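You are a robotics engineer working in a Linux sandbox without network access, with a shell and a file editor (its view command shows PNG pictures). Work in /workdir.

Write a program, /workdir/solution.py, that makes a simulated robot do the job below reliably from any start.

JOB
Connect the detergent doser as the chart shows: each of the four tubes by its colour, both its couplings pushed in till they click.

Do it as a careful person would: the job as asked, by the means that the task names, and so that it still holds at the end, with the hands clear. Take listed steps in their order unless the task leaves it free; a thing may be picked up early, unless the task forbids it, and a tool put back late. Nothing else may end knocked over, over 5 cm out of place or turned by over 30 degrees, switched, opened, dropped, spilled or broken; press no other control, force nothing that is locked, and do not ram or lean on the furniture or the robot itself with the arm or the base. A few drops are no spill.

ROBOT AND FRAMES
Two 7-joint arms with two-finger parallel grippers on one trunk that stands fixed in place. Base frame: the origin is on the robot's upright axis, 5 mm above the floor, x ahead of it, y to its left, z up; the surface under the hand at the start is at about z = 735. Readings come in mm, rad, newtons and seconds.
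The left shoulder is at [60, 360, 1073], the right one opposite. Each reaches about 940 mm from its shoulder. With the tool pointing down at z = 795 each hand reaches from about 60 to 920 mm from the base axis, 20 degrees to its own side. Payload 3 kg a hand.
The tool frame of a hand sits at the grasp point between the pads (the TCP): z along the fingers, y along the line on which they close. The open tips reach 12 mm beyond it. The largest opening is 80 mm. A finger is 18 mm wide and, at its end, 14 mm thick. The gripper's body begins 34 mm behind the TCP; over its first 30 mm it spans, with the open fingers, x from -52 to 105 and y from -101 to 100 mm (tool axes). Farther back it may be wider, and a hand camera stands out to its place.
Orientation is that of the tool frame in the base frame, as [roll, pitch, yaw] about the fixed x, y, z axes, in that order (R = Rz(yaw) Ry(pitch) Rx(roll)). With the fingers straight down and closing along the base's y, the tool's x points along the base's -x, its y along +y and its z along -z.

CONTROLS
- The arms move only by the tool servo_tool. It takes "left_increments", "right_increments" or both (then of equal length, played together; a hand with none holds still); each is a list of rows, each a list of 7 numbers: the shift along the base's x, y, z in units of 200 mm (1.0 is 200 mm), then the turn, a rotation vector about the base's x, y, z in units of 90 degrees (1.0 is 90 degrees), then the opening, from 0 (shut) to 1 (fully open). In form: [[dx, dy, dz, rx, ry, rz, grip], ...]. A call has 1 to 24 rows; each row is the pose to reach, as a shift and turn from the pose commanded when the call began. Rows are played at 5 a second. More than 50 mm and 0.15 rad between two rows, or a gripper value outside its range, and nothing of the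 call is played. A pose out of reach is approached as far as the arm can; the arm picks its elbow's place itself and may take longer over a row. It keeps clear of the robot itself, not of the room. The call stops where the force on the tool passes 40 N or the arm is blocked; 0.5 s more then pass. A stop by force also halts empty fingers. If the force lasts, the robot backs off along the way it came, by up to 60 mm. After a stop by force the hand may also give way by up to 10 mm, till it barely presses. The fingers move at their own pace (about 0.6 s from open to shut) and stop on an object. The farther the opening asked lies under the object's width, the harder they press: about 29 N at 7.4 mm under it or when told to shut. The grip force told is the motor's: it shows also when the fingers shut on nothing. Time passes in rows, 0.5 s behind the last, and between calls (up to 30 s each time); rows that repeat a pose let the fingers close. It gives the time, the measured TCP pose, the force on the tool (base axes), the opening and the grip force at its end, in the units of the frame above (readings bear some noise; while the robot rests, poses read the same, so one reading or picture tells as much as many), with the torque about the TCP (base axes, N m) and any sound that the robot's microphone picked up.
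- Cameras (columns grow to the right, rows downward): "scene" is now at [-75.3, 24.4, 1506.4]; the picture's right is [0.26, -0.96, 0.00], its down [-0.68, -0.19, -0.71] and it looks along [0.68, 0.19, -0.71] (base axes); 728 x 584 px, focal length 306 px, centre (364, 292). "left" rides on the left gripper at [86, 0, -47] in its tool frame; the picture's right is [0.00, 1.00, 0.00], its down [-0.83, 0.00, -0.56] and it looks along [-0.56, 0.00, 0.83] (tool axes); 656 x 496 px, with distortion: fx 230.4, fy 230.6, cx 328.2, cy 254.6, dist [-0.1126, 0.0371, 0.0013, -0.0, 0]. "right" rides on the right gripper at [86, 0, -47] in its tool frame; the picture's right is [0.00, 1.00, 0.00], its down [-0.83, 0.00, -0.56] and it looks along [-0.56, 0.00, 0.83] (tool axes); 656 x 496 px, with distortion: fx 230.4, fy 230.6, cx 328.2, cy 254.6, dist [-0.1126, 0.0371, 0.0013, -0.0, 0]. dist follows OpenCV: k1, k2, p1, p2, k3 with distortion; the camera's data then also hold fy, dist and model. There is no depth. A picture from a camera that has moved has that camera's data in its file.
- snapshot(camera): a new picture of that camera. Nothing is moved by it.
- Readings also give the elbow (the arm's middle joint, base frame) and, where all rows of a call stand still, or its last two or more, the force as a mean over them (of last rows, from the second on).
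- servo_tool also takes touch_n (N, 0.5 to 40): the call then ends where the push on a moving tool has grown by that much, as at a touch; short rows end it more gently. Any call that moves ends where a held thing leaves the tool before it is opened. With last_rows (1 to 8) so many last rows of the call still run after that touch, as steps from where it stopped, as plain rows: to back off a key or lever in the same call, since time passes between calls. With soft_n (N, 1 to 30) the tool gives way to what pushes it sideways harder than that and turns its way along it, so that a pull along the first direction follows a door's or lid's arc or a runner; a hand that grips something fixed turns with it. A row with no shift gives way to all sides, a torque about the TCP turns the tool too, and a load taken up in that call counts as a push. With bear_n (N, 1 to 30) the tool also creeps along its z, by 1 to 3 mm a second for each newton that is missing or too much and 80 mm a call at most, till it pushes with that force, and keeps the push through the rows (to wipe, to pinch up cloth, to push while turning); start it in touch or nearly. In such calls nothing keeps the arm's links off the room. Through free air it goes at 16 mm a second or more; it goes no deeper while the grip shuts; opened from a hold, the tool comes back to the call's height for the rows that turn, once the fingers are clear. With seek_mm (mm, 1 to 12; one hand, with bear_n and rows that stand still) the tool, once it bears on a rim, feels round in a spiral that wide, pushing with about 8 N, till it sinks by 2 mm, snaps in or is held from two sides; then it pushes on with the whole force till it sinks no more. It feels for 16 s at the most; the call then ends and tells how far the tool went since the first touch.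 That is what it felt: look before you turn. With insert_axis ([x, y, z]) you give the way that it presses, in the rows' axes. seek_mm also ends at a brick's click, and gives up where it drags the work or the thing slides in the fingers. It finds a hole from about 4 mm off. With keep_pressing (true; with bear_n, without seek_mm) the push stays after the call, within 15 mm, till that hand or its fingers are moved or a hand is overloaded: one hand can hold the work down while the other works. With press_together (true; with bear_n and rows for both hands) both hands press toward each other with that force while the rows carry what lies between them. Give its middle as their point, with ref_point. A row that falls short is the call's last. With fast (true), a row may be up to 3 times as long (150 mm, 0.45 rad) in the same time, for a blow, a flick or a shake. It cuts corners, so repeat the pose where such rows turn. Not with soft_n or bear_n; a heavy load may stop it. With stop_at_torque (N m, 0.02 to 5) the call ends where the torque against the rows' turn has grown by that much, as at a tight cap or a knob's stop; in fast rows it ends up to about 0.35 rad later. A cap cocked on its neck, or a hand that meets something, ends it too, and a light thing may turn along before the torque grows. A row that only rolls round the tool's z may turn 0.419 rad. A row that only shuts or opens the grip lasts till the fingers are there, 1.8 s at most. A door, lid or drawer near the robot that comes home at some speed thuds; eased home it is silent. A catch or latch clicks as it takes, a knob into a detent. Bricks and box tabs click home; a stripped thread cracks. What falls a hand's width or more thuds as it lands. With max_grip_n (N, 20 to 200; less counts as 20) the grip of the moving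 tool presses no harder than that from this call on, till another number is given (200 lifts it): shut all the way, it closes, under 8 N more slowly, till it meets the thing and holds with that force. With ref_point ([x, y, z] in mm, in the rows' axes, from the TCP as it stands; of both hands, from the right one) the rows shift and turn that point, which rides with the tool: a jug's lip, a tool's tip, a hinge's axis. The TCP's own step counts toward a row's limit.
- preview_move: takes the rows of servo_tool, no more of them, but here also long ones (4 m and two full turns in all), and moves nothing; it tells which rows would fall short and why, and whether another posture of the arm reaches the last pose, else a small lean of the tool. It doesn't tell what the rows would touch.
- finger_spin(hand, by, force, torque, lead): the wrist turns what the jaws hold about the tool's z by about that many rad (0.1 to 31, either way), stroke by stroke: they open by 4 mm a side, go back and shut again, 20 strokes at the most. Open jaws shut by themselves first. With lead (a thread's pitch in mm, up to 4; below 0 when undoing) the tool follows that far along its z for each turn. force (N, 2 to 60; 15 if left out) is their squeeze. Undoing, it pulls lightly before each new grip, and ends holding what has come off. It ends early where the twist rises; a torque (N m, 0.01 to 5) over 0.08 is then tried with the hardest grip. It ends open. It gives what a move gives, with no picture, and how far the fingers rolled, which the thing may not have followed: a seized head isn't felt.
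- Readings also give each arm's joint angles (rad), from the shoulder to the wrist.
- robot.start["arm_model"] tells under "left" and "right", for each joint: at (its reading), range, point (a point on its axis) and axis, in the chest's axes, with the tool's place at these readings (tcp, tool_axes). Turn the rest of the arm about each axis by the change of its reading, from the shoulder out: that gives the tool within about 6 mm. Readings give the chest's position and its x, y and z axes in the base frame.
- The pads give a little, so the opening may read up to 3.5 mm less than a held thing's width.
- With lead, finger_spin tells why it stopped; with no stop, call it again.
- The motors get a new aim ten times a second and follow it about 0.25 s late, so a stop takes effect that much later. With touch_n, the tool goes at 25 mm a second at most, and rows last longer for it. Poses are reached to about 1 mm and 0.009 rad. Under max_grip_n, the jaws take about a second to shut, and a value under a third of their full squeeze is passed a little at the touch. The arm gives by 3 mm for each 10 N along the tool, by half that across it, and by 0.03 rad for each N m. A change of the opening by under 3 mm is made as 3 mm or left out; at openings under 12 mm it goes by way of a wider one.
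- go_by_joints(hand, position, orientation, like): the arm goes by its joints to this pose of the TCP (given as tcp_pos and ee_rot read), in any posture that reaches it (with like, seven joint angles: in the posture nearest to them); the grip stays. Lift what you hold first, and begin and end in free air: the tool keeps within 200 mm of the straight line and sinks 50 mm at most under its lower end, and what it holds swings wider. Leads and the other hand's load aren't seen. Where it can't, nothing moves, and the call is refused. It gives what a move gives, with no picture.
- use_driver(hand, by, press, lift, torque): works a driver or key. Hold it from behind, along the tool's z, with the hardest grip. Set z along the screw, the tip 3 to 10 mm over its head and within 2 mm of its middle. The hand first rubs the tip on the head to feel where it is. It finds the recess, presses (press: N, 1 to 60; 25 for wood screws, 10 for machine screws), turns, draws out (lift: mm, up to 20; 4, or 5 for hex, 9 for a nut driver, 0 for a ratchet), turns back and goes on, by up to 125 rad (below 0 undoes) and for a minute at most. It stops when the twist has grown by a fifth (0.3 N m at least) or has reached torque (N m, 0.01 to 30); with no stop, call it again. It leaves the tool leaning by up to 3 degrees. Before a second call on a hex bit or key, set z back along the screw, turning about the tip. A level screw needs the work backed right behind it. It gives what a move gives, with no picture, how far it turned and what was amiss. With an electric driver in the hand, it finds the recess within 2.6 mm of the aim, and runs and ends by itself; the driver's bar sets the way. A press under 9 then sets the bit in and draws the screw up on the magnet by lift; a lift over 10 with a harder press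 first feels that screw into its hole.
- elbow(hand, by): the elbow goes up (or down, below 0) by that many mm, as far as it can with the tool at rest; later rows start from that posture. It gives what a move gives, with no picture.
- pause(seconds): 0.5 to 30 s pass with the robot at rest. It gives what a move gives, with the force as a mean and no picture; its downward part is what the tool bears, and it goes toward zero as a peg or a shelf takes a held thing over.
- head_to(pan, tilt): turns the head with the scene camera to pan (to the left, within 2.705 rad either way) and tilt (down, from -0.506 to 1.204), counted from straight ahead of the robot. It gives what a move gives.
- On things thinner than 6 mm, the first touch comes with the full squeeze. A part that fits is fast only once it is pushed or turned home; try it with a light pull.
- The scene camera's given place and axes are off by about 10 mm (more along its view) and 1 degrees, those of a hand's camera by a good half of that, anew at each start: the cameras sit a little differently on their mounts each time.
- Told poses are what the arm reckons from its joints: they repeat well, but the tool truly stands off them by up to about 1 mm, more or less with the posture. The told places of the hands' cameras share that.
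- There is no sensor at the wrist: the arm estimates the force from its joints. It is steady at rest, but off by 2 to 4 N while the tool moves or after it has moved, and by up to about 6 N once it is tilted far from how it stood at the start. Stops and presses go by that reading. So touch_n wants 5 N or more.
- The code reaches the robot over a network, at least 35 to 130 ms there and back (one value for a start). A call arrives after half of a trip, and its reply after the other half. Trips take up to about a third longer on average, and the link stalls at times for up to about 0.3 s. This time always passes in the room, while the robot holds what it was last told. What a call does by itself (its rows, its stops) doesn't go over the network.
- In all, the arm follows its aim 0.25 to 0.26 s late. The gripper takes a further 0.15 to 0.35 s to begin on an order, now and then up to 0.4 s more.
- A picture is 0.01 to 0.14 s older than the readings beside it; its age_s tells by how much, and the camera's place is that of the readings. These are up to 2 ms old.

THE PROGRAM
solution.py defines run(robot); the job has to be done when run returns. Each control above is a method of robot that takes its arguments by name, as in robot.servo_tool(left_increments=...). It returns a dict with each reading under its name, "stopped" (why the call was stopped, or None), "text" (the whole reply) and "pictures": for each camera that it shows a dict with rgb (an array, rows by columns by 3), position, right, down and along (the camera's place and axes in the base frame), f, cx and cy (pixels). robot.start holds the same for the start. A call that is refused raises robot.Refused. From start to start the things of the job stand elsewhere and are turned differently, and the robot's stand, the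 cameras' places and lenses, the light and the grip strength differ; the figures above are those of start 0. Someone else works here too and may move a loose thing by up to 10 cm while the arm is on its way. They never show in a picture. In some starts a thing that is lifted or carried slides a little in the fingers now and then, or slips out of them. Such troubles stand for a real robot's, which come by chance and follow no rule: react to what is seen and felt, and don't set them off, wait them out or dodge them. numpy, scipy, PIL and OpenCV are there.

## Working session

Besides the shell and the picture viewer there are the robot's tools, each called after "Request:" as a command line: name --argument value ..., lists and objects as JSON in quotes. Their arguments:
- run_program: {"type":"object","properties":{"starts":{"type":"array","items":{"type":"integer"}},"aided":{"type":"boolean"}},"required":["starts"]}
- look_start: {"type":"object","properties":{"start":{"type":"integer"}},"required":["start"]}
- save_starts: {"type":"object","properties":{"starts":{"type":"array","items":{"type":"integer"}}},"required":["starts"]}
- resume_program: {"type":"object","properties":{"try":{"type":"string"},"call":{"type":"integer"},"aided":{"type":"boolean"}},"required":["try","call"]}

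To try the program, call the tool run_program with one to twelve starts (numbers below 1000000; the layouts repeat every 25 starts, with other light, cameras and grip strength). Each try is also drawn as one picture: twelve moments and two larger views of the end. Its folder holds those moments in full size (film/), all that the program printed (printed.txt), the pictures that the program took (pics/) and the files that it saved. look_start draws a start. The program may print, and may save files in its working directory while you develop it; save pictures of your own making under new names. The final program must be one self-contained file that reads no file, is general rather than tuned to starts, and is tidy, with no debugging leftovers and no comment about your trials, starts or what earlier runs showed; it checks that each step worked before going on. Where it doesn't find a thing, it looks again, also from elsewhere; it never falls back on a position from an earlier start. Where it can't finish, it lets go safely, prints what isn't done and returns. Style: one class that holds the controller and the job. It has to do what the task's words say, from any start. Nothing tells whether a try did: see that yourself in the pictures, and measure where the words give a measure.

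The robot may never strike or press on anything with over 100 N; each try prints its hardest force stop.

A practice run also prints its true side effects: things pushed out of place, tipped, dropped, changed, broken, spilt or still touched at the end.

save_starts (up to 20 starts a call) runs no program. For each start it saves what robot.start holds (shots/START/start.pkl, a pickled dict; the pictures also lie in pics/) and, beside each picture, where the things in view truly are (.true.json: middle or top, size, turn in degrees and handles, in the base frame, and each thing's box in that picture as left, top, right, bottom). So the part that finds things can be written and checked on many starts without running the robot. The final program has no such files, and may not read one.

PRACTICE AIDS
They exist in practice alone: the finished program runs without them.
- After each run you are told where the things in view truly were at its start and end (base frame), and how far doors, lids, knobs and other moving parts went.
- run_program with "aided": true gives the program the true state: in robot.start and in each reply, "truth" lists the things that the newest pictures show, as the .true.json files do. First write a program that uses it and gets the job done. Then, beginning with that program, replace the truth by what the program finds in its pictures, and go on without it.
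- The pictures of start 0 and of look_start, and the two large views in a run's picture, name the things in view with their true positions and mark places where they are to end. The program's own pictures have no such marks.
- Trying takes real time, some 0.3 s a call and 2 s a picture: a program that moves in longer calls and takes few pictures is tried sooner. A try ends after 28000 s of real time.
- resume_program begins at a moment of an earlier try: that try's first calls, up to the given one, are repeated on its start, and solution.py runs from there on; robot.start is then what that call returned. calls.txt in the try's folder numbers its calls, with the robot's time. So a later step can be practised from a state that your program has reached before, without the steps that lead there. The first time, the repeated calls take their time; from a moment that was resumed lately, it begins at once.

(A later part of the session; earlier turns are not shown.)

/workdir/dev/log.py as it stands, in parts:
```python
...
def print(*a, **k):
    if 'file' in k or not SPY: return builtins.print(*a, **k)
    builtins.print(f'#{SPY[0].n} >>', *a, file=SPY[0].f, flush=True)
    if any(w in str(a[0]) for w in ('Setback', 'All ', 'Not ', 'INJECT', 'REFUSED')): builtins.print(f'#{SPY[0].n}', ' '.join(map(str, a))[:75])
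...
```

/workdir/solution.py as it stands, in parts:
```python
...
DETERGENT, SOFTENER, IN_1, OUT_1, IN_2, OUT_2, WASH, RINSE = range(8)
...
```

Request:
run_program --starts '[24,7000,7101,7202,7303,7404,7505,7606,7707,7808,7909,8010]'

```text
start 24: the program ran to its end; ended at 447 s after 230 calls; force stops 0; side effects: none; picture: runs/021_start24/film.png
truly, at the start (base frame, mm): green tube middle [467.0, 180.0, 743.0]; green coupling middle [459.0, 392.0, 747.0], turned -95.0 degrees; green coupling middle [474.0, -32.0, 747.0], turned -129.0 degrees; blue tube middle [512.0, 242.0, 743.0]; blue coupling middle [504.0, 454.0, 747.0], turned -107.0 degrees; blue coupling middle [519.0, 29.0, 747.0], turned -104.0 degrees; orange tube middle [561.0, 183.0, 743.0]; orange coupling middle [553.0, 396.0, 747.0], turned -94.0 degrees; orange coupling middle [568.0, -29.0, 747.0], turned -113.0 degrees; pink tube middle [606.0, 245.0, 743.0]; pink coupling middle [598.0, 457.0, 747.0], turned -107.0 degrees; pink coupling middle [613.0, 33.0, 747.0], turned -104.0 degrees; inlet block middle [732.0, 14.0, 778.0], turned -88.0 degrees; dosing pump middle [712.0, 234.0, 794.0], turned -88.0 degrees; softener canister middle [706.0, 398.0, 810.0], turned -88.0 degrees; detergent canister middle [703.0, 498.0, 810.0], turned -88.0 degrees
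truly, at the end (base frame, mm): green tube middle [576.0, 147.0, 767.0]; green coupling middle [662.0, 259.0, 781.0], turned -15.0 degrees; green coupling middle [695.0, 41.0, 781.0], turned -90.0 degrees; blue tube middle [551.0, 398.0, 762.0]; blue coupling middle [653.0, 497.0, 781.0], turned 90.0 degrees; blue coupling middle [659.0, 299.0, 781.0], turned 175.0 degrees; orange tube middle [574.0, 71.0, 760.0]; orange coupling middle [665.0, 165.0, 781.0], turned 25.0 degrees; orange coupling middle [697.0, -15.0, 781.0], turned -171.0 degrees; pink tube middle [556.0, 294.0, 760.0]; pink coupling middle [657.0, 397.0, 781.0], turned 0.0 degrees; pink coupling middle [664.0, 205.0, 781.0], turned -140.0 degrees
All eight couplings have clicked in.

start 7000: the program ran to its end; ended at 452 s after 228 calls; force stops 0; side effects: none; picture: runs/021_start7000/film.png
truly, at the start (base frame, mm): green tube middle [486.0, 177.0, 751.0]; green coupling middle [468.0, 389.0, 755.0], turned -92.0 degrees; green coupling middle [504.0, -35.0, 755.0], turned -126.0 degrees; blue tube middle [528.0, 241.0, 751.0]; blue coupling middle [510.0, 453.0, 755.0], turned -104.0 degrees; blue coupling middle [546.0, 29.0, 755.0], turned -101.0 degrees; orange tube middle [580.0, 185.0, 751.0]; orange coupling middle [562.0, 397.0, 755.0], turned -91.0 degrees; orange coupling middle [598.0, -27.0, 755.0], turned -111.0 degrees; pink tube middle [622.0, 249.0, 751.0]; pink coupling middle [603.0, 461.0, 755.0], turned -104.0 degrees; pink coupling middle [640.0, 37.0, 755.0], turned -101.0 degrees; inlet block middle [760.0, 25.0, 786.0], turned -85.0 degrees; softener canister middle [714.0, 407.0, 818.0], turned -85.0 degrees; detergent canister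 middle [706.0, 507.0, 818.0], turned -85.0 degrees; tube chart middle [892.0, 172.0, 880.0], turned -85.0 degrees
truly, at the end (base frame, mm): green tube middle [597.0, 149.0, 775.0]; green coupling middle [677.0, 266.0, 789.0], turned 64.0 degrees; green coupling middle [721.0, 49.0, 789.0], turned -88.0 degrees; blue tube middle [560.0, 399.0, 770.0]; blue coupling middle [656.0, 503.0, 789.0], turned 93.0 degrees; blue coupling middle [674.0, 306.0, 789.0], turned -138.0 degrees; orange tube middle [598.0, 73.0, 769.0]; orange coupling middle [684.0, 172.0, 789.0], turned -22.0 degrees; orange coupling middle [725.0, -6.0, 789.0], turned -108.0 degrees; pink tube middle [570.0, 296.0, 768.0]; pink coupling middle [665.0, 403.0, 789.0], turned 44.0 degrees; pink coupling middle [682.0, 212.0, 789.0], turned -176.0 degrees
All eight couplings have clicked in.

start 7101: the program ran to its end; ended at 518 s after 269 calls; force stops 0; side effects: none; picture: runs/021_start7101/film.png
truly, at the start (base frame, mm): green tube middle [572.0, 121.0, 748.0]; green coupling middle [578.0, 334.0, 753.0], turned -99.0 degrees; green coupling middle [566.0, -91.0, 753.0], turned -133.0 degrees; blue tube middle [621.0, 180.0, 748.0]; blue coupling middle [627.0, 393.0, 753.0], turned -111.0 degrees; blue coupling middle [615.0, -32.0, 753.0], turned -108.0 degrees; orange tube middle [666.0, 119.0, 748.0]; orange coupling middle [672.0, 331.0, 753.0], turned -97.0 degrees; orange coupling middle [660.0, -94.0, 753.0], turned -117.0 degrees; pink tube middle [715.0, 178.0, 748.0]; pink coupling middle [721.0, 390.0, 753.0], turned -111.0 degrees; pink coupling middle [709.0, -35.0, 753.0], turned -108.0 degrees; inlet block middle [827.0, -61.0,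 784.0], turned -92.0 degrees
truly, at the end (base frame, mm): green tube middle [679.0, 81.0, 773.0]; green coupling middle [772.0, 188.0, 787.0], turned 11.0 degrees; green coupling middle [790.0, -32.0, 787.0], turned -90.0 degrees; blue tube middle [671.0, 334.0, 768.0]; blue coupling middle [778.0, 426.0, 787.0], turned 87.0 degrees; blue coupling middle [773.0, 228.0, 787.0], turned -161.0 degrees; orange tube middle [673.0, 5.0, 766.0]; orange coupling middle [770.0, 94.0, 787.0], turned 38.0 degrees; orange coupling middle [789.0, -88.0, 787.0], turned 110.0 degrees; pink tube middle [671.0, 219.0, 767.0]; pink coupling middle [776.0, 326.0, 787.0], turned -91.0 degrees; pink coupling middle [770.0, 134.0, 787.0], turned -113.0 degrees
Setback: the coupling slipped out of the fingers
Setback: the orange coupling sits askew in the fingers
All eight couplings have clicked in.

start 7202: the program ran to its end; ended at 451 s after 226 calls; force stops 0; side effects: none; picture: runs/021_start7202/film.png
truly, at the start (base frame, mm): green tube middle [517.0, 136.0, 755.0]; green coupling middle [492.0, 347.0, 759.0], turned -91.0 degrees; green coupling middle [540.0, -75.0, 759.0], turned -125.0 degrees; blue tube middle [556.0, 201.0, 755.0]; blue coupling middle [532.0, 412.0, 759.0], turned -103.0 degrees; blue coupling middle [580.0, -10.0, 759.0], turned -100.0 degrees; orange tube middle [610.0, 146.0, 755.0]; orange coupling middle [586.0, 357.0, 759.0], turned -89.0 degrees; orange coupling middle [634.0, -65.0, 759.0], turned -109.0 degrees; pink tube middle [650.0, 211.0, 755.0]; pink coupling middle [626.0, 422.0, 759.0], turned -103.0 degrees; pink coupling middle [674.0, 0.0, 759.0], turned -100.0 degrees; inlet block middle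 [794.0, -9.0, 790.0], turned -84.0 degrees; detergent canister middle [727.0, 472.0, 822.0], turned -84.0 degrees; softener canister middle [738.0, 372.0, 822.0], turned -84.0 degrees
truly, at the end (base frame, mm): green tube middle [628.0, 111.0, 780.0]; green coupling middle [705.0, 229.0, 793.0], turned 7.0 degrees; green coupling middle [754.0, 14.0, 793.0], turned -83.0 degrees; blue tube middle [584.0, 360.0, 774.0]; blue coupling middle [678.0, 466.0, 793.0], turned 95.0 degrees; blue coupling middle [700.0, 269.0, 793.0], turned -158.0 degrees; orange tube middle [632.0, 35.0, 772.0]; orange coupling middle [715.0, 136.0, 793.0], turned 20.0 degrees; orange coupling middle [760.0, -41.0, 793.0], turned -161.0 degrees; pink tube middle [600.0, 246.0, 773.0]; pink coupling middle [689.0, 367.0, 793.0], turned -83.0 degrees; pink coupling middle [710.0, 175.0, 793.0], turned -129.0 degrees
All eight couplings have clicked in.

start 7303: the program ran to its end; ended at 473 s after 251 calls; force stops 0; side effects: none; picture: runs/021_start7303/film.png
truly, at the start (base frame, mm): green tube middle [585.0, 87.0, 761.0]; green coupling middle [583.0, 299.0, 766.0], turned -97.0 degrees; green coupling middle [586.0, -126.0, 766.0], turned -131.0 degrees; blue tube middle [631.0, 147.0, 761.0]; blue coupling middle [630.0, 359.0, 766.0], turned -109.0 degrees; blue coupling middle [633.0, -66.0, 766.0], turned -106.0 degrees; orange tube middle [679.0, 87.0, 761.0]; orange coupling middle [677.0, 300.0, 766.0], turned -95.0 degrees; orange coupling middle [680.0, -125.0, 766.0], turned -115.0 degrees; pink tube middle [725.0, 147.0, 761.0]; pink coupling middle [724.0, 360.0, 766.0], turned -109.0 degrees; pink coupling middle [727.0, -65.0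, 766.0], turned -106.0 degrees; inlet block middle [845.0, -87.0, 797.0], turned -90.0 degrees
truly, at the end (base frame, mm): green tube middle [692.0, 50.0, 785.0]; green coupling middle [781.0, 160.0, 800.0], turned -169.0 degrees; green coupling middle [809.0, -59.0, 800.0], turned -90.0 degrees; blue tube middle [675.0, 302.0, 782.0]; blue coupling middle [780.0, 398.0, 799.0], turned 89.0 degrees; blue coupling middle [782.0, 200.0, 799.0], turned 155.0 degrees; orange tube middle [688.0, -26.0, 778.0]; orange coupling middle [783.0, 66.0, 799.0], turned 27.0 degrees; orange coupling middle [807.0, -115.0, 799.0], turned -174.0 degrees; pink tube middle [677.0, 204.0, 779.0]; pink coupling middle [781.0, 298.0, 799.0], turned 12.0 degrees; pink coupling middle [782.0, 106.0, 799.0], turned -145.0 degrees
Setback: the green coupling sits askew in the fingers
All eight couplings have clicked in.

start 7404: the program ran to its end; ended at 425 s after 217 calls; force stops 0; side effects: none; picture: runs/021_start7404/film.png
truly, at the start (base frame, mm): green tube middle [507.0, 183.0, 748.0]; green coupling middle [499.0, 395.0, 752.0], turned -95.0 degrees; green coupling middle [514.0, -30.0, 752.0], turned -129.0 degrees; blue tube middle [551.0, 244.0, 748.0]; blue coupling middle [543.0, 457.0, 752.0], turned -107.0 degrees; blue coupling middle [559.0, 32.0, 752.0], turned -104.0 degrees; orange tube middle [601.0, 186.0, 748.0]; orange coupling middle [593.0, 399.0, 752.0], turned -93.0 degrees; orange coupling middle [608.0, -26.0, 752.0], turned -113.0 degrees; pink tube middle [645.0, 248.0, 748.0]; pink coupling middle [637.0, 460.0, 752.0], turned -107.0 degrees; pink coupling middle [653.0, 36.0, 752.0], turned -104.0 degrees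; softener canister middle [746.0, 402.0, 815.0], turned -88.0 degrees; detergent canister middle [742.0, 502.0, 815.0], turned -88.0 degrees; inlet block middle [772.0, 17.0, 783.0], turned -88.0 degrees; dosing pump middle [752.0, 237.0, 799.0], turned -88.0 degrees
truly, at the end (base frame, mm): green tube middle [615.0, 149.0, 772.0]; green coupling middle [702.0, 262.0, 786.0], turned 0.0 degrees; green coupling middle [734.0, 44.0, 786.0], turned -89.0 degrees; blue tube middle [590.0, 401.0, 768.0]; blue coupling middle [692.0, 500.0, 786.0], turned 90.0 degrees; blue coupling middle [699.0, 302.0, 786.0], turned -174.0 degrees; orange tube middle [613.0, 73.0, 765.0]; orange coupling middle [704.0, 168.0, 786.0], turned 29.0 degrees; orange coupling middle [736.0, -12.0, 786.0], turned 169.0 degrees; pink tube middle [595.0, 301.0, 765.0]; pink coupling middle [696.0, 400.0, 786.0], turned 11.0 degrees; pink coupling middle [704.0, 208.0, 786.0], turned -127.0 degrees
All eight couplings have clicked in.

start 7505: the program ran to its end; ended at 506 s after 255 calls; force stops 0; side effects: none; picture: runs/021_start7505/film.png
truly, at the start (base frame, mm): green tube middle [506.0, 135.0, 758.0]; green coupling middle [484.0, 347.0, 762.0], turned -91.0 degrees; green coupling middle [528.0, -76.0, 762.0], turned -125.0 degrees; blue tube middle [546.0, 200.0, 758.0]; blue coupling middle [525.0, 411.0, 762.0], turned -103.0 degrees; blue coupling middle [568.0, -12.0, 762.0], turned -100.0 degrees; orange tube middle [600.0, 145.0, 758.0]; orange coupling middle [577.0, 356.0, 762.0], turned -90.0 degrees; orange coupling middle [621.0, -66.0, 762.0], turned -109.0 degrees; pink tube middle [640.0, 209.0, 758.0]; pink coupling middle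 [618.0, 421.0, 762.0], turned -103.0 degrees; pink coupling middle [662.0, -2.0, 762.0], turned -100.0 degrees; inlet block middle [782.0, -12.0, 793.0], turned -84.0 degrees; dosing pump middle [747.0, 205.0, 809.0], turned -84.0 degrees; doser work board middle [733.0, 219.0, 775.0], turned -84.0 degrees; tube chart middle [912.0, 137.0, 887.0], turned -84.0 degrees
truly, at the end (base frame, mm): green tube middle [617.0, 109.0, 782.0]; green coupling middle [695.0, 227.0, 796.0], turned 68.0 degrees; green coupling middle [743.0, 12.0, 796.0], turned -83.0 degrees; blue tube middle [576.0, 359.0, 776.0]; blue coupling middle [671.0, 464.0, 796.0], turned 94.0 degrees; blue coupling middle [690.0, 267.0, 796.0], turned 179.0 degrees; orange tube middle [620.0, 33.0, 775.0]; orange coupling middle [704.0, 134.0, 796.0], turned 13.0 degrees; orange coupling middle [748.0, -44.0, 796.0], turned -173.0 degrees; pink tube middle [589.0, 250.0, 775.0]; pink coupling middle [680.0, 364.0, 796.0], turned 27.0 degrees; pink coupling middle [700.0, 173.0, 796.0], turned -157.0 degrees
Setback: the coupling slipped out of the fingers
All eight couplings have clicked in.

start 7606: the program ran to its end; ended at 516 s after 255 calls; force stops 0; side effects: none; picture: runs/021_start7606/film.png
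truly, at the start (base frame, mm): green tube middle [500.0, 125.0, 746.0]; green coupling middle [471.0, 336.0, 750.0], turned -89.0 degrees; green coupling middle [528.0, -85.0, 750.0], turned -124.0 degrees; blue tube middle [538.0, 191.0, 746.0]; blue coupling middle [510.0, 401.0, 750.0], turned -102.0 degrees; blue coupling middle [567.0, -20.0, 750.0], turned -98.0 degrees; orange tube middle [593.0, 138.0, 746.0]; orange coupling middle [564.0, 348.0, 750.0], turned -88.0 degrees; orange coupling middle [621.0, -73.0, 750.0], turned -108.0 degrees; pink tube middle [632.0, 203.0, 746.0]; pink coupling middle [603.0, 414.0, 750.0], turned -102.0 degrees; pink coupling middle [660.0, -7.0, 750.0], turned -98.0 degrees; inlet block middle [780.0, -14.0, 781.0], turned -82.0 degrees; dosing pump middle [738.0, 203.0, 797.0], turned -82.0 degrees; softener canister middle [716.0, 366.0, 813.0], turned -82.0 degrees; detergent canister middle [703.0, 465.0, 813.0], turned -82.0 degrees
truly, at the end (base frame, mm): green tube middle [612.0, 103.0, 770.0]; green coupling middle [686.0, 223.0, 784.0], turned 26.0 degrees; green coupling middle [741.0, 9.0, 784.0], turned -81.0 degrees; blue tube middle [564.0, 351.0, 765.0]; blue coupling middle [655.0, 459.0, 784.0], turned 96.0 degrees; blue coupling middle [681.0, 263.0, 784.0], turned -154.0 degrees; orange tube middle [618.0, 27.0, 763.0]; orange coupling middle [699.0, 130.0, 784.0], turned 36.0 degrees; orange coupling middle [748.0, -46.0, 784.0], turned -123.0 degrees; pink tube middle [581.0, 243.0, 763.0]; pink coupling middle [668.0, 360.0, 784.0], turned -59.0 degrees; pink coupling middle [694.0, 169.0, 784.0], turned -139.0 degrees
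Setback: the coupling's nose did not find SOFTENER
All eight couplings have clicked in.

start 7707: the program ran to its end; ended at 434 s after 231 calls; force stops 0; side effects: none; picture: runs/021_start7707/film.png
truly, at the start (base frame, mm): green tube middle [471.0, 93.0, 756.0]; green coupling middle [433.0, 302.0, 761.0], turned -87.0 degrees; green coupling middle [508.0, -116.0, 761.0], turned -121.0 degrees; blue tube middle [506.0, 160.0, 756.0]; blue coupling middle [468.0, 369.0, 761.0], turned -99.0 degrees; blue coupling middle [544.0, -49.0, 761.0], turned -96.0 degrees; orange tube middle [563.0, 110.0, 756.0]; orange coupling middle [525.0, 319.0, 761.0], turned -85.0 degrees; orange coupling middle [601.0, -100.0, 761.0], turned -105.0 degrees; pink tube middle [599.0, 177.0, 756.0]; pink coupling middle [561.0, 386.0, 761.0], turned -99.0 degrees; pink coupling middle [636.0, -32.0, 761.0], turned -96.0 degrees; detergent canister middle [658.0, 442.0, 824.0], turned -80.0 degrees; softener canister middle [676.0, 344.0, 824.0], turned -80.0 degrees; inlet block middle [757.0, -33.0, 792.0], turned -80.0 degrees
truly, at the end (base frame, mm): green tube middle [583.0, 75.0, 781.0]; green coupling middle [652.0, 199.0, 795.0], turned 56.0 degrees; green coupling middle [716.0, -12.0, 795.0], turned -76.0 degrees; blue tube middle [522.0, 321.0, 776.0]; blue coupling middle [610.0, 433.0, 794.0], turned 99.0 degrees; blue coupling middle [644.0, 238.0, 795.0], turned -173.0 degrees; orange tube middle [593.0, 0.0, 774.0]; orange coupling middle [669.0, 106.0, 794.0], turned 45.0 degrees; orange coupling middle [726.0, -67.0, 795.0], turned -151.0 degrees; pink tube middle [541.0, 224.0, 773.0]; pink coupling middle [628.0,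 335.0, 795.0], turned 13.0 degrees; pink coupling middle [662.0, 146.0, 795.0], turned -167.0 degrees
All eight couplings have clicked in.

start 7808: the program ran to its end; ended at 410 s after 218 calls; force stops 0; side effects: none; picture: runs/021_start7808/film.png
truly, at the start (base frame, mm): green tube middle [491.0, 55.0, 748.0]; green coupling middle [483.0, 268.0, 753.0], turned -95.0 degrees; green coupling middle [499.0, -157.0, 753.0], turned -129.0 degrees; blue tube middle [536.0, 117.0, 748.0]; blue coupling middle [528.0, 329.0, 753.0], turned -107.0 degrees; blue coupling middle [544.0, -95.0, 753.0], turned -104.0 degrees; orange tube middle [585.0, 59.0, 748.0]; orange coupling middle [577.0, 271.0, 753.0], turned -93.0 degrees; orange coupling middle [593.0, -154.0, 753.0], turned -113.0 degrees; pink tube middle [630.0, 120.0, 748.0]; pink coupling middle [622.0, 333.0, 753.0], turned -107.0 degrees; pink coupling middle [638.0, -92.0, 753.0], turned -104.0 degrees; detergent canister middle [727.0, 374.0, 816.0], turned -88.0 degrees; softener canister middle [730.0, 274.0, 816.0], turned -88.0 degrees; inlet block middle [757.0, -110.0, 784.0], turned -88.0 degrees; dosing pump middle [736.0, 109.0, 799.0], turned -88.0 degrees
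truly, at the end (base frame, mm): green tube middle [599.0, 21.0, 772.0]; green coupling middle [685.0, 134.0, 787.0], turned -22.0 degrees; green coupling middle [719.0, -84.0, 787.0], turned -87.0 degrees; blue tube middle [575.0, 274.0, 768.0]; blue coupling middle [676.0, 372.0, 786.0], turned 90.0 degrees; blue coupling middle [684.0, 174.0, 786.0], turned -149.0 degrees; orange tube middle [599.0, -54.0, 766.0]; orange coupling middle [689.0, 40.0, 787.0], turned 27.0 degrees; orange coupling middle [721.0, -140.0, 787.0], turned -91.0 degrees; pink tube middle [578.0, 174.0, 765.0]; pink coupling middle [680.0, 272.0, 786.0], turned 13.0 degrees; pink coupling middle [687.0, 80.0, 786.0], turned -161.0 degrees
All eight couplings have clicked in.

start 7909: the program ran to its end; ended at 437 s after 227 calls; force stops 0; side effects: none; picture: runs/021_start7909/film.png
truly, at the start (base frame, mm): green tube middle [560.0, 196.0, 746.0]; green coupling middle [543.0, 408.0, 750.0], turned -90.0 degrees; green coupling middle [578.0, -16.0, 750.0], turned -113.0 degrees; blue tube middle [602.0, 260.0, 746.0]; blue coupling middle [585.0, 471.0, 750.0], turned -102.0 degrees; blue coupling middle [619.0, 48.0, 750.0], turned -100.0 degrees; orange tube middle [654.0, 204.0, 746.0]; orange coupling middle [637.0, 415.0, 750.0], turned -90.0 degrees; orange coupling middle [671.0, -8.0, 750.0], turned -106.0 degrees; pink tube middle [696.0, 267.0, 746.0]; pink coupling middle [678.0, 479.0, 750.0], turned -102.0 degrees; pink coupling middle [713.0, 55.0, 750.0], turned -100.0 degrees; softener canister middle [789.0, 425.0, 813.0], turned -85.0 degrees; detergent canister middle [781.0, 525.0, 813.0], turned -85.0 degrees
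truly, at the end (base frame, mm): green tube middle [670.0, 168.0, 771.0]; green coupling middle [752.0, 284.0, 784.0], turned 21.0 degrees; green coupling middle [794.0, 67.0, 784.0], turned -85.0 degrees; blue tube middle [635.0, 418.0, 765.0]; blue coupling middle [732.0, 521.0, 784.0], turned 93.0 degrees; blue coupling middle [748.0, 324.0, 784.0], turned -161.0 degrees; orange tube middle [673.0, 92.0, 764.0]; orange coupling middle [759.0, 190.0, 784.0], turned 32.0 degrees; orange coupling middle [799.0, 12.0, 784.0], turned -115.0 degrees; pink tube middle [646.0, 305.0, 764.0]; pink coupling middle [740.0, 421.0, 784.0], turned -85.0 degrees; pink coupling middle [755.0, 230.0, 784.0], turned -171.0 degrees
All eight couplings have clicked in.

start 8010: the program ran to its end; ended at 427 s after 225 calls; force stops 0; side effects: none; picture: runs/021_start8010/film.png
truly, at the start (base frame, mm): green tube middle [588.0, 151.0, 750.0]; green coupling middle [580.0, 363.0, 755.0], turned -95.0 degrees; green coupling middle [595.0, -61.0, 755.0], turned -129.0 degrees; blue tube middle [632.0, 213.0, 750.0]; blue coupling middle [625.0, 425.0, 755.0], turned -107.0 degrees; blue coupling middle [640.0, 0.0, 755.0], turned -104.0 degrees; orange tube middle [682.0, 154.0, 750.0]; orange coupling middle [674.0, 367.0, 755.0], turned -93.0 degrees; orange coupling middle [689.0, -58.0, 755.0], turned -113.0 degrees; pink tube middle [726.0, 216.0, 750.0]; pink coupling middle [719.0, 428.0, 755.0], turned -107.0 degrees; pink coupling middle [734.0, 4.0, 755.0], turned -104.0 degrees; inlet block middle [853.0, -15.0, 786.0], turned -88.0 degrees
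truly, at the end (base frame, mm): green tube middle [697.0, 117.0, 775.0]; green coupling middle [783.0, 230.0, 789.0], turned 56.0 degrees; green coupling middle [816.0, 12.0, 789.0], turned -88.0 degrees; blue tube middle [672.0, 369.0, 771.0]; blue coupling middle [774.0, 468.0, 789.0], turned 91.0 degrees; blue coupling middle [781.0, 270.0, 789.0], turned -169.0 degrees; orange tube middle [695.0, 42.0, 768.0]; orange coupling middle [786.0, 136.0, 789.0], turned -14.0 degrees; orange coupling middle [817.0, -44.0, 789.0], turned -175.0 degrees; pink tube middle [676.0, 269.0, 767.0]; pink coupling middle [776.0, 368.0, 789.0], turned -9.0 degrees; pink coupling middle [785.0, 176.0, 789.0], turned -150.0 degrees
All eight couplings have clicked in.
```

```bash
cd /workdir && for s in 7101 7505 7606; do echo "== $s"; head -3 runs/021_start$s/calls.txt | cut -c1-260; grep -n -i -E "slip|left the|leaves|thud|seek|stopp" runs/021_start$s/calls.txt | cut -c1-330 | head -20; done; grep -n "slipped" -B22 -A6 solution.py
```

```text
== 7101
1 2.2 s go_by_joints
2 3.7 s go_by_joints
3 3.8 s snapshot
== 7505
1 2.5 s go_by_joints
2 3.9 s go_by_joints
3 4.0 s snapshot
== 7606
1 2.6 s go_by_joints
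2 4.1 s go_by_joints
3 4.2 s snapshot
316-        self.parked[hand] = False
317-        here = self.measured(hand)
318-        if not reply["stopped"]:
319-            self.aim[hand] = goals[-1]
320-        elif "row's line" in reply["stopped"]:
321-            line = subdivide([self.aim[hand]] + goals, 0.4, 0.01)
322-            self.aim[hand] = min(line, key=lambda goal: np.linalg.norm(np.array(offset(here, goal)) * [[1], [100]]))
323-        else:
324-            self.aim[hand] = here
325-
326-    def move(self, hand, poses, opening=None, step=25, turn=0.1, rest=0, **options):
327-        """Leads the TCP through poses in straight lines. Returns why it stopped early, or None."""
328-        if opening is not None:
329-            self.opening[hand] = opening
330-        goals = subdivide([self.aim[hand]] + [self.board[hand] @ goal for goal in poses], step, turn)
331-        goals += [goals[-1] if goals else self.aim[hand]] * rest
332-        for first in range(0, len(goals), 24):
333-            batch = goals[first:first + 24]
334-            rows = [np.r_[shift / 200, spin / (np.pi / 2), self.opening[hand] / FULL_OPENING].tolist()
335-                    for shift, spin in (offset(self.aim[hand], goal) for goal in batch)]
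336-            self.note(hand, self.robot.servo_tool(**{f"{hand}_increments": rows}, **options), batch)
337-            if self.held[hand] is not None and self.state[f"{hand}_finger_gap"] < 2 * BODY_HALF_WIDTH - 3:
338:                raise RuntimeError("the coupling slipped out of the fingers")
339-            if self.state["stopped"]:
340-                return self.state["stopped"]
341-        return None
342-
343-    def creep(self, hand, poses, touch=15, **options):
344-        """Moves slowly enough to stop at a touch."""
```

```bash
cd /workdir && cat > /tmp/seat.py <<'E'
import numpy as np
# end positions in port order: DET, SOFT, IN1, OUT1, IN2, OUT2, WASH, RINSE ; inlet block middle at the start
R={24:([(653,497,781),(657,397,781),(659,299,781),(662,259,781),(664,205,781),(665,165,781),(695,41,781),(697,-15,781)],(732,14)),
7000:([(656,503,789),(665,403,789),(674,306,789),(677,266,789),(682,212,789),(684,172,789),(721,49,789),(725,-6,789)],(760,25)),
7101:([(778,426,787),(776,326,787),(773,228,787),(772,188,787),(770,134,787),(770,94,787),(790,-32,787),(789,-88,787)],(827,-61)),
7202:([(678,466,793),(689,367,793),(700,269,793),(705,229,793),(710,175,793),(715,136,793),(754,14,793),(760,-41,793)],(794,-9)),
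7303:([(780,398,799),(781,298,799),(782,200,799),(781,160,800),(782,106,799),(783,66,799),(809,-59,800),(807,-115,799)],(845,-87)),
7404:([(692,500,786),(696,400,786),(699,302,786),(702,262,786),(704,208,786),(704,168,786),(734,44,786),(736,-12,786)],(772,17)),
7505:([(671,464,796),(680,364,796),(690,267,796),(695,227,796),(700,173,796),(704,134,796),(743,12,796),(748,-44,796)],(782,-12)),
7606:([(655,459,784),(668,360,784),(681,263,784),(686,223,784),(694,169,784),(699,130,784),(741,9,784),(748,-46,784)],(780,-14)),
7707:([(610,433,794),(628,335,795),(644,238,795),(652,199,795),(662,146,795),(669,106,794),(716,-12,795),(726,-67,795)],(757,-33)),
7808:([(676,372,786),(680,272,786),(684,174,786),(685,134,787),(687,80,786),(689,40,787),(719,-84,787),(721,-140,787)],(757,-110)),
7909:([(732,521,784),(740,421,784),(748,324,784),(752,284,784),(755,230,784),(759,190,784),(794,67,784),(799,12,784)],None),
8010:([(774,468,789),(776,368,789),(781,270,789),(783,230,789),(785,176,789),(786,136,789),(816,12,789),(817,-44,789)],(853,-15))}
P=np.array([[0,265],[0,165],[0,67],[0,27],[0,-27],[0,-67],[25,-192],[25,-248]],float)
for s,(e,inl) in R.items():
    e=np.array(e,float); a=P-P.mean(0); b=e[:,:2]-e[:,:2].mean(0)
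    th=np.arctan2((a[:,0]*b[:,1]-a[:,1]*b[:,0]).sum(),(a*b).sum()); Rm=np.array([[np.cos(th),-np.sin(th)],[np.sin(th),np.cos(th)]])
    loc=b@Rm+P.mean(0); d=loc-P
    print(s,'depth resid',np.round(d[:,0],1),'max side',np.abs(d[:,1]).max().round(1),'z spread',np.ptp(e[:,2]), 'inlet', None if inl is None else np.round((np.array(inl)-e[:,:2].mean(0))@Rm+P.mean(0),1))
E
python3 /tmp/seat.py; md5sum solution.py runs/021_start24/solution.py
```

```text
24 depth resid [ 0.2  0.4 -1.2  0.3  0.3 -0.2  0.2  0.1] max side 0.2 z spread 0.0 inlet [  61.1 -220.4]
7000 depth resid [-0.4 -0.   0.6  0.2  0.5 -0.9  0.4 -0.3] max side 0.7 z spread 0.0 inlet [  62.2 -220. ]
7101 depth resid [-0.5  0.3  0.1  0.2 -0.3  0.9 -0.6 -0. ] max side 0.3 z spread 0.0 inlet [  62.2 -220.3]
7202 depth resid [ 0.1 -0.1 -0.1  0.5 -0.6  0.   0.2  0. ] max side 0.6 z spread 0.0 inlet [  62.4 -219.7]
7303 depth resid [-0.4  0.1  0.5 -0.7 -0.   0.8  1.  -1.3] max side 0.1 z spread 1.0 inlet [  61.9 -220.3]
7404 depth resid [-0.3  0.  -0.6  0.9  0.9 -0.6 -0.1 -0.2] max side 0.2 z spread 0.0 inlet [  61.8 -220.4]
7505 depth resid [ 0.9 -0.5 -0.6  0.2 -0.4 -0.4  0.8 -0. ] max side 0.5 z spread 0.0 inlet [  62.1 -219.8]
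7606 depth resid [ 0.3 -0.  -0.1 -0.5  0.2 -0.1  0.4 -0.1] max side 0.5 z spread 0.0 inlet [  60.9 -220.4]
7707 depth resid [ 0.3  0.5 -1.1 -0.2  0.2 -0.   0.1  0.2] max side 0.4 z spread 1.0 inlet [  61.7 -219.9]
7808 depth resid [ 0.   0.1  0.3 -0.3 -0.4  0.1  0.2  0. ] max side 0.2 z spread 1.0 inlet [  62.2 -219.6]
7909 depth resid [ 0.1 -0.1 -0.   0.7 -0.7 -0.  -0.2  0.3] max side 0.5 z spread 0.0 inlet None
8010 depth resid [ 0.4 -1.3  0.   0.5  0.5  0.   0.4 -0.7] max side 0.2 z spread 0.0 inlet [  61.4 -220.5]
d6d03e5fda24335cf98158736860c4d8  solution.py
d6d03e5fda24335cf98158736860c4d8  runs/021_start24/solution.py
```

View /workdir/runs/021_start7101/film.png

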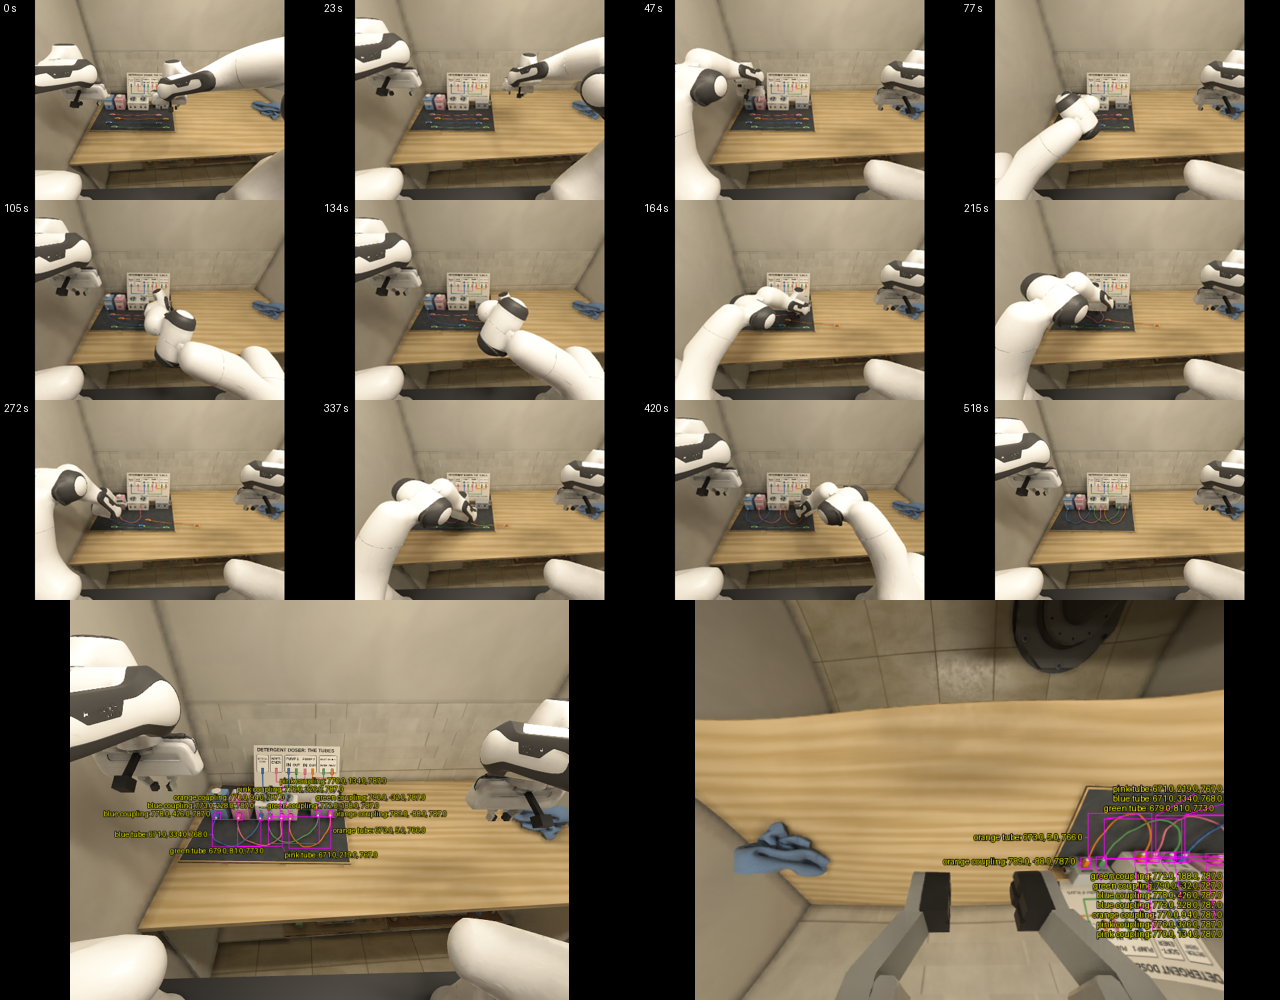

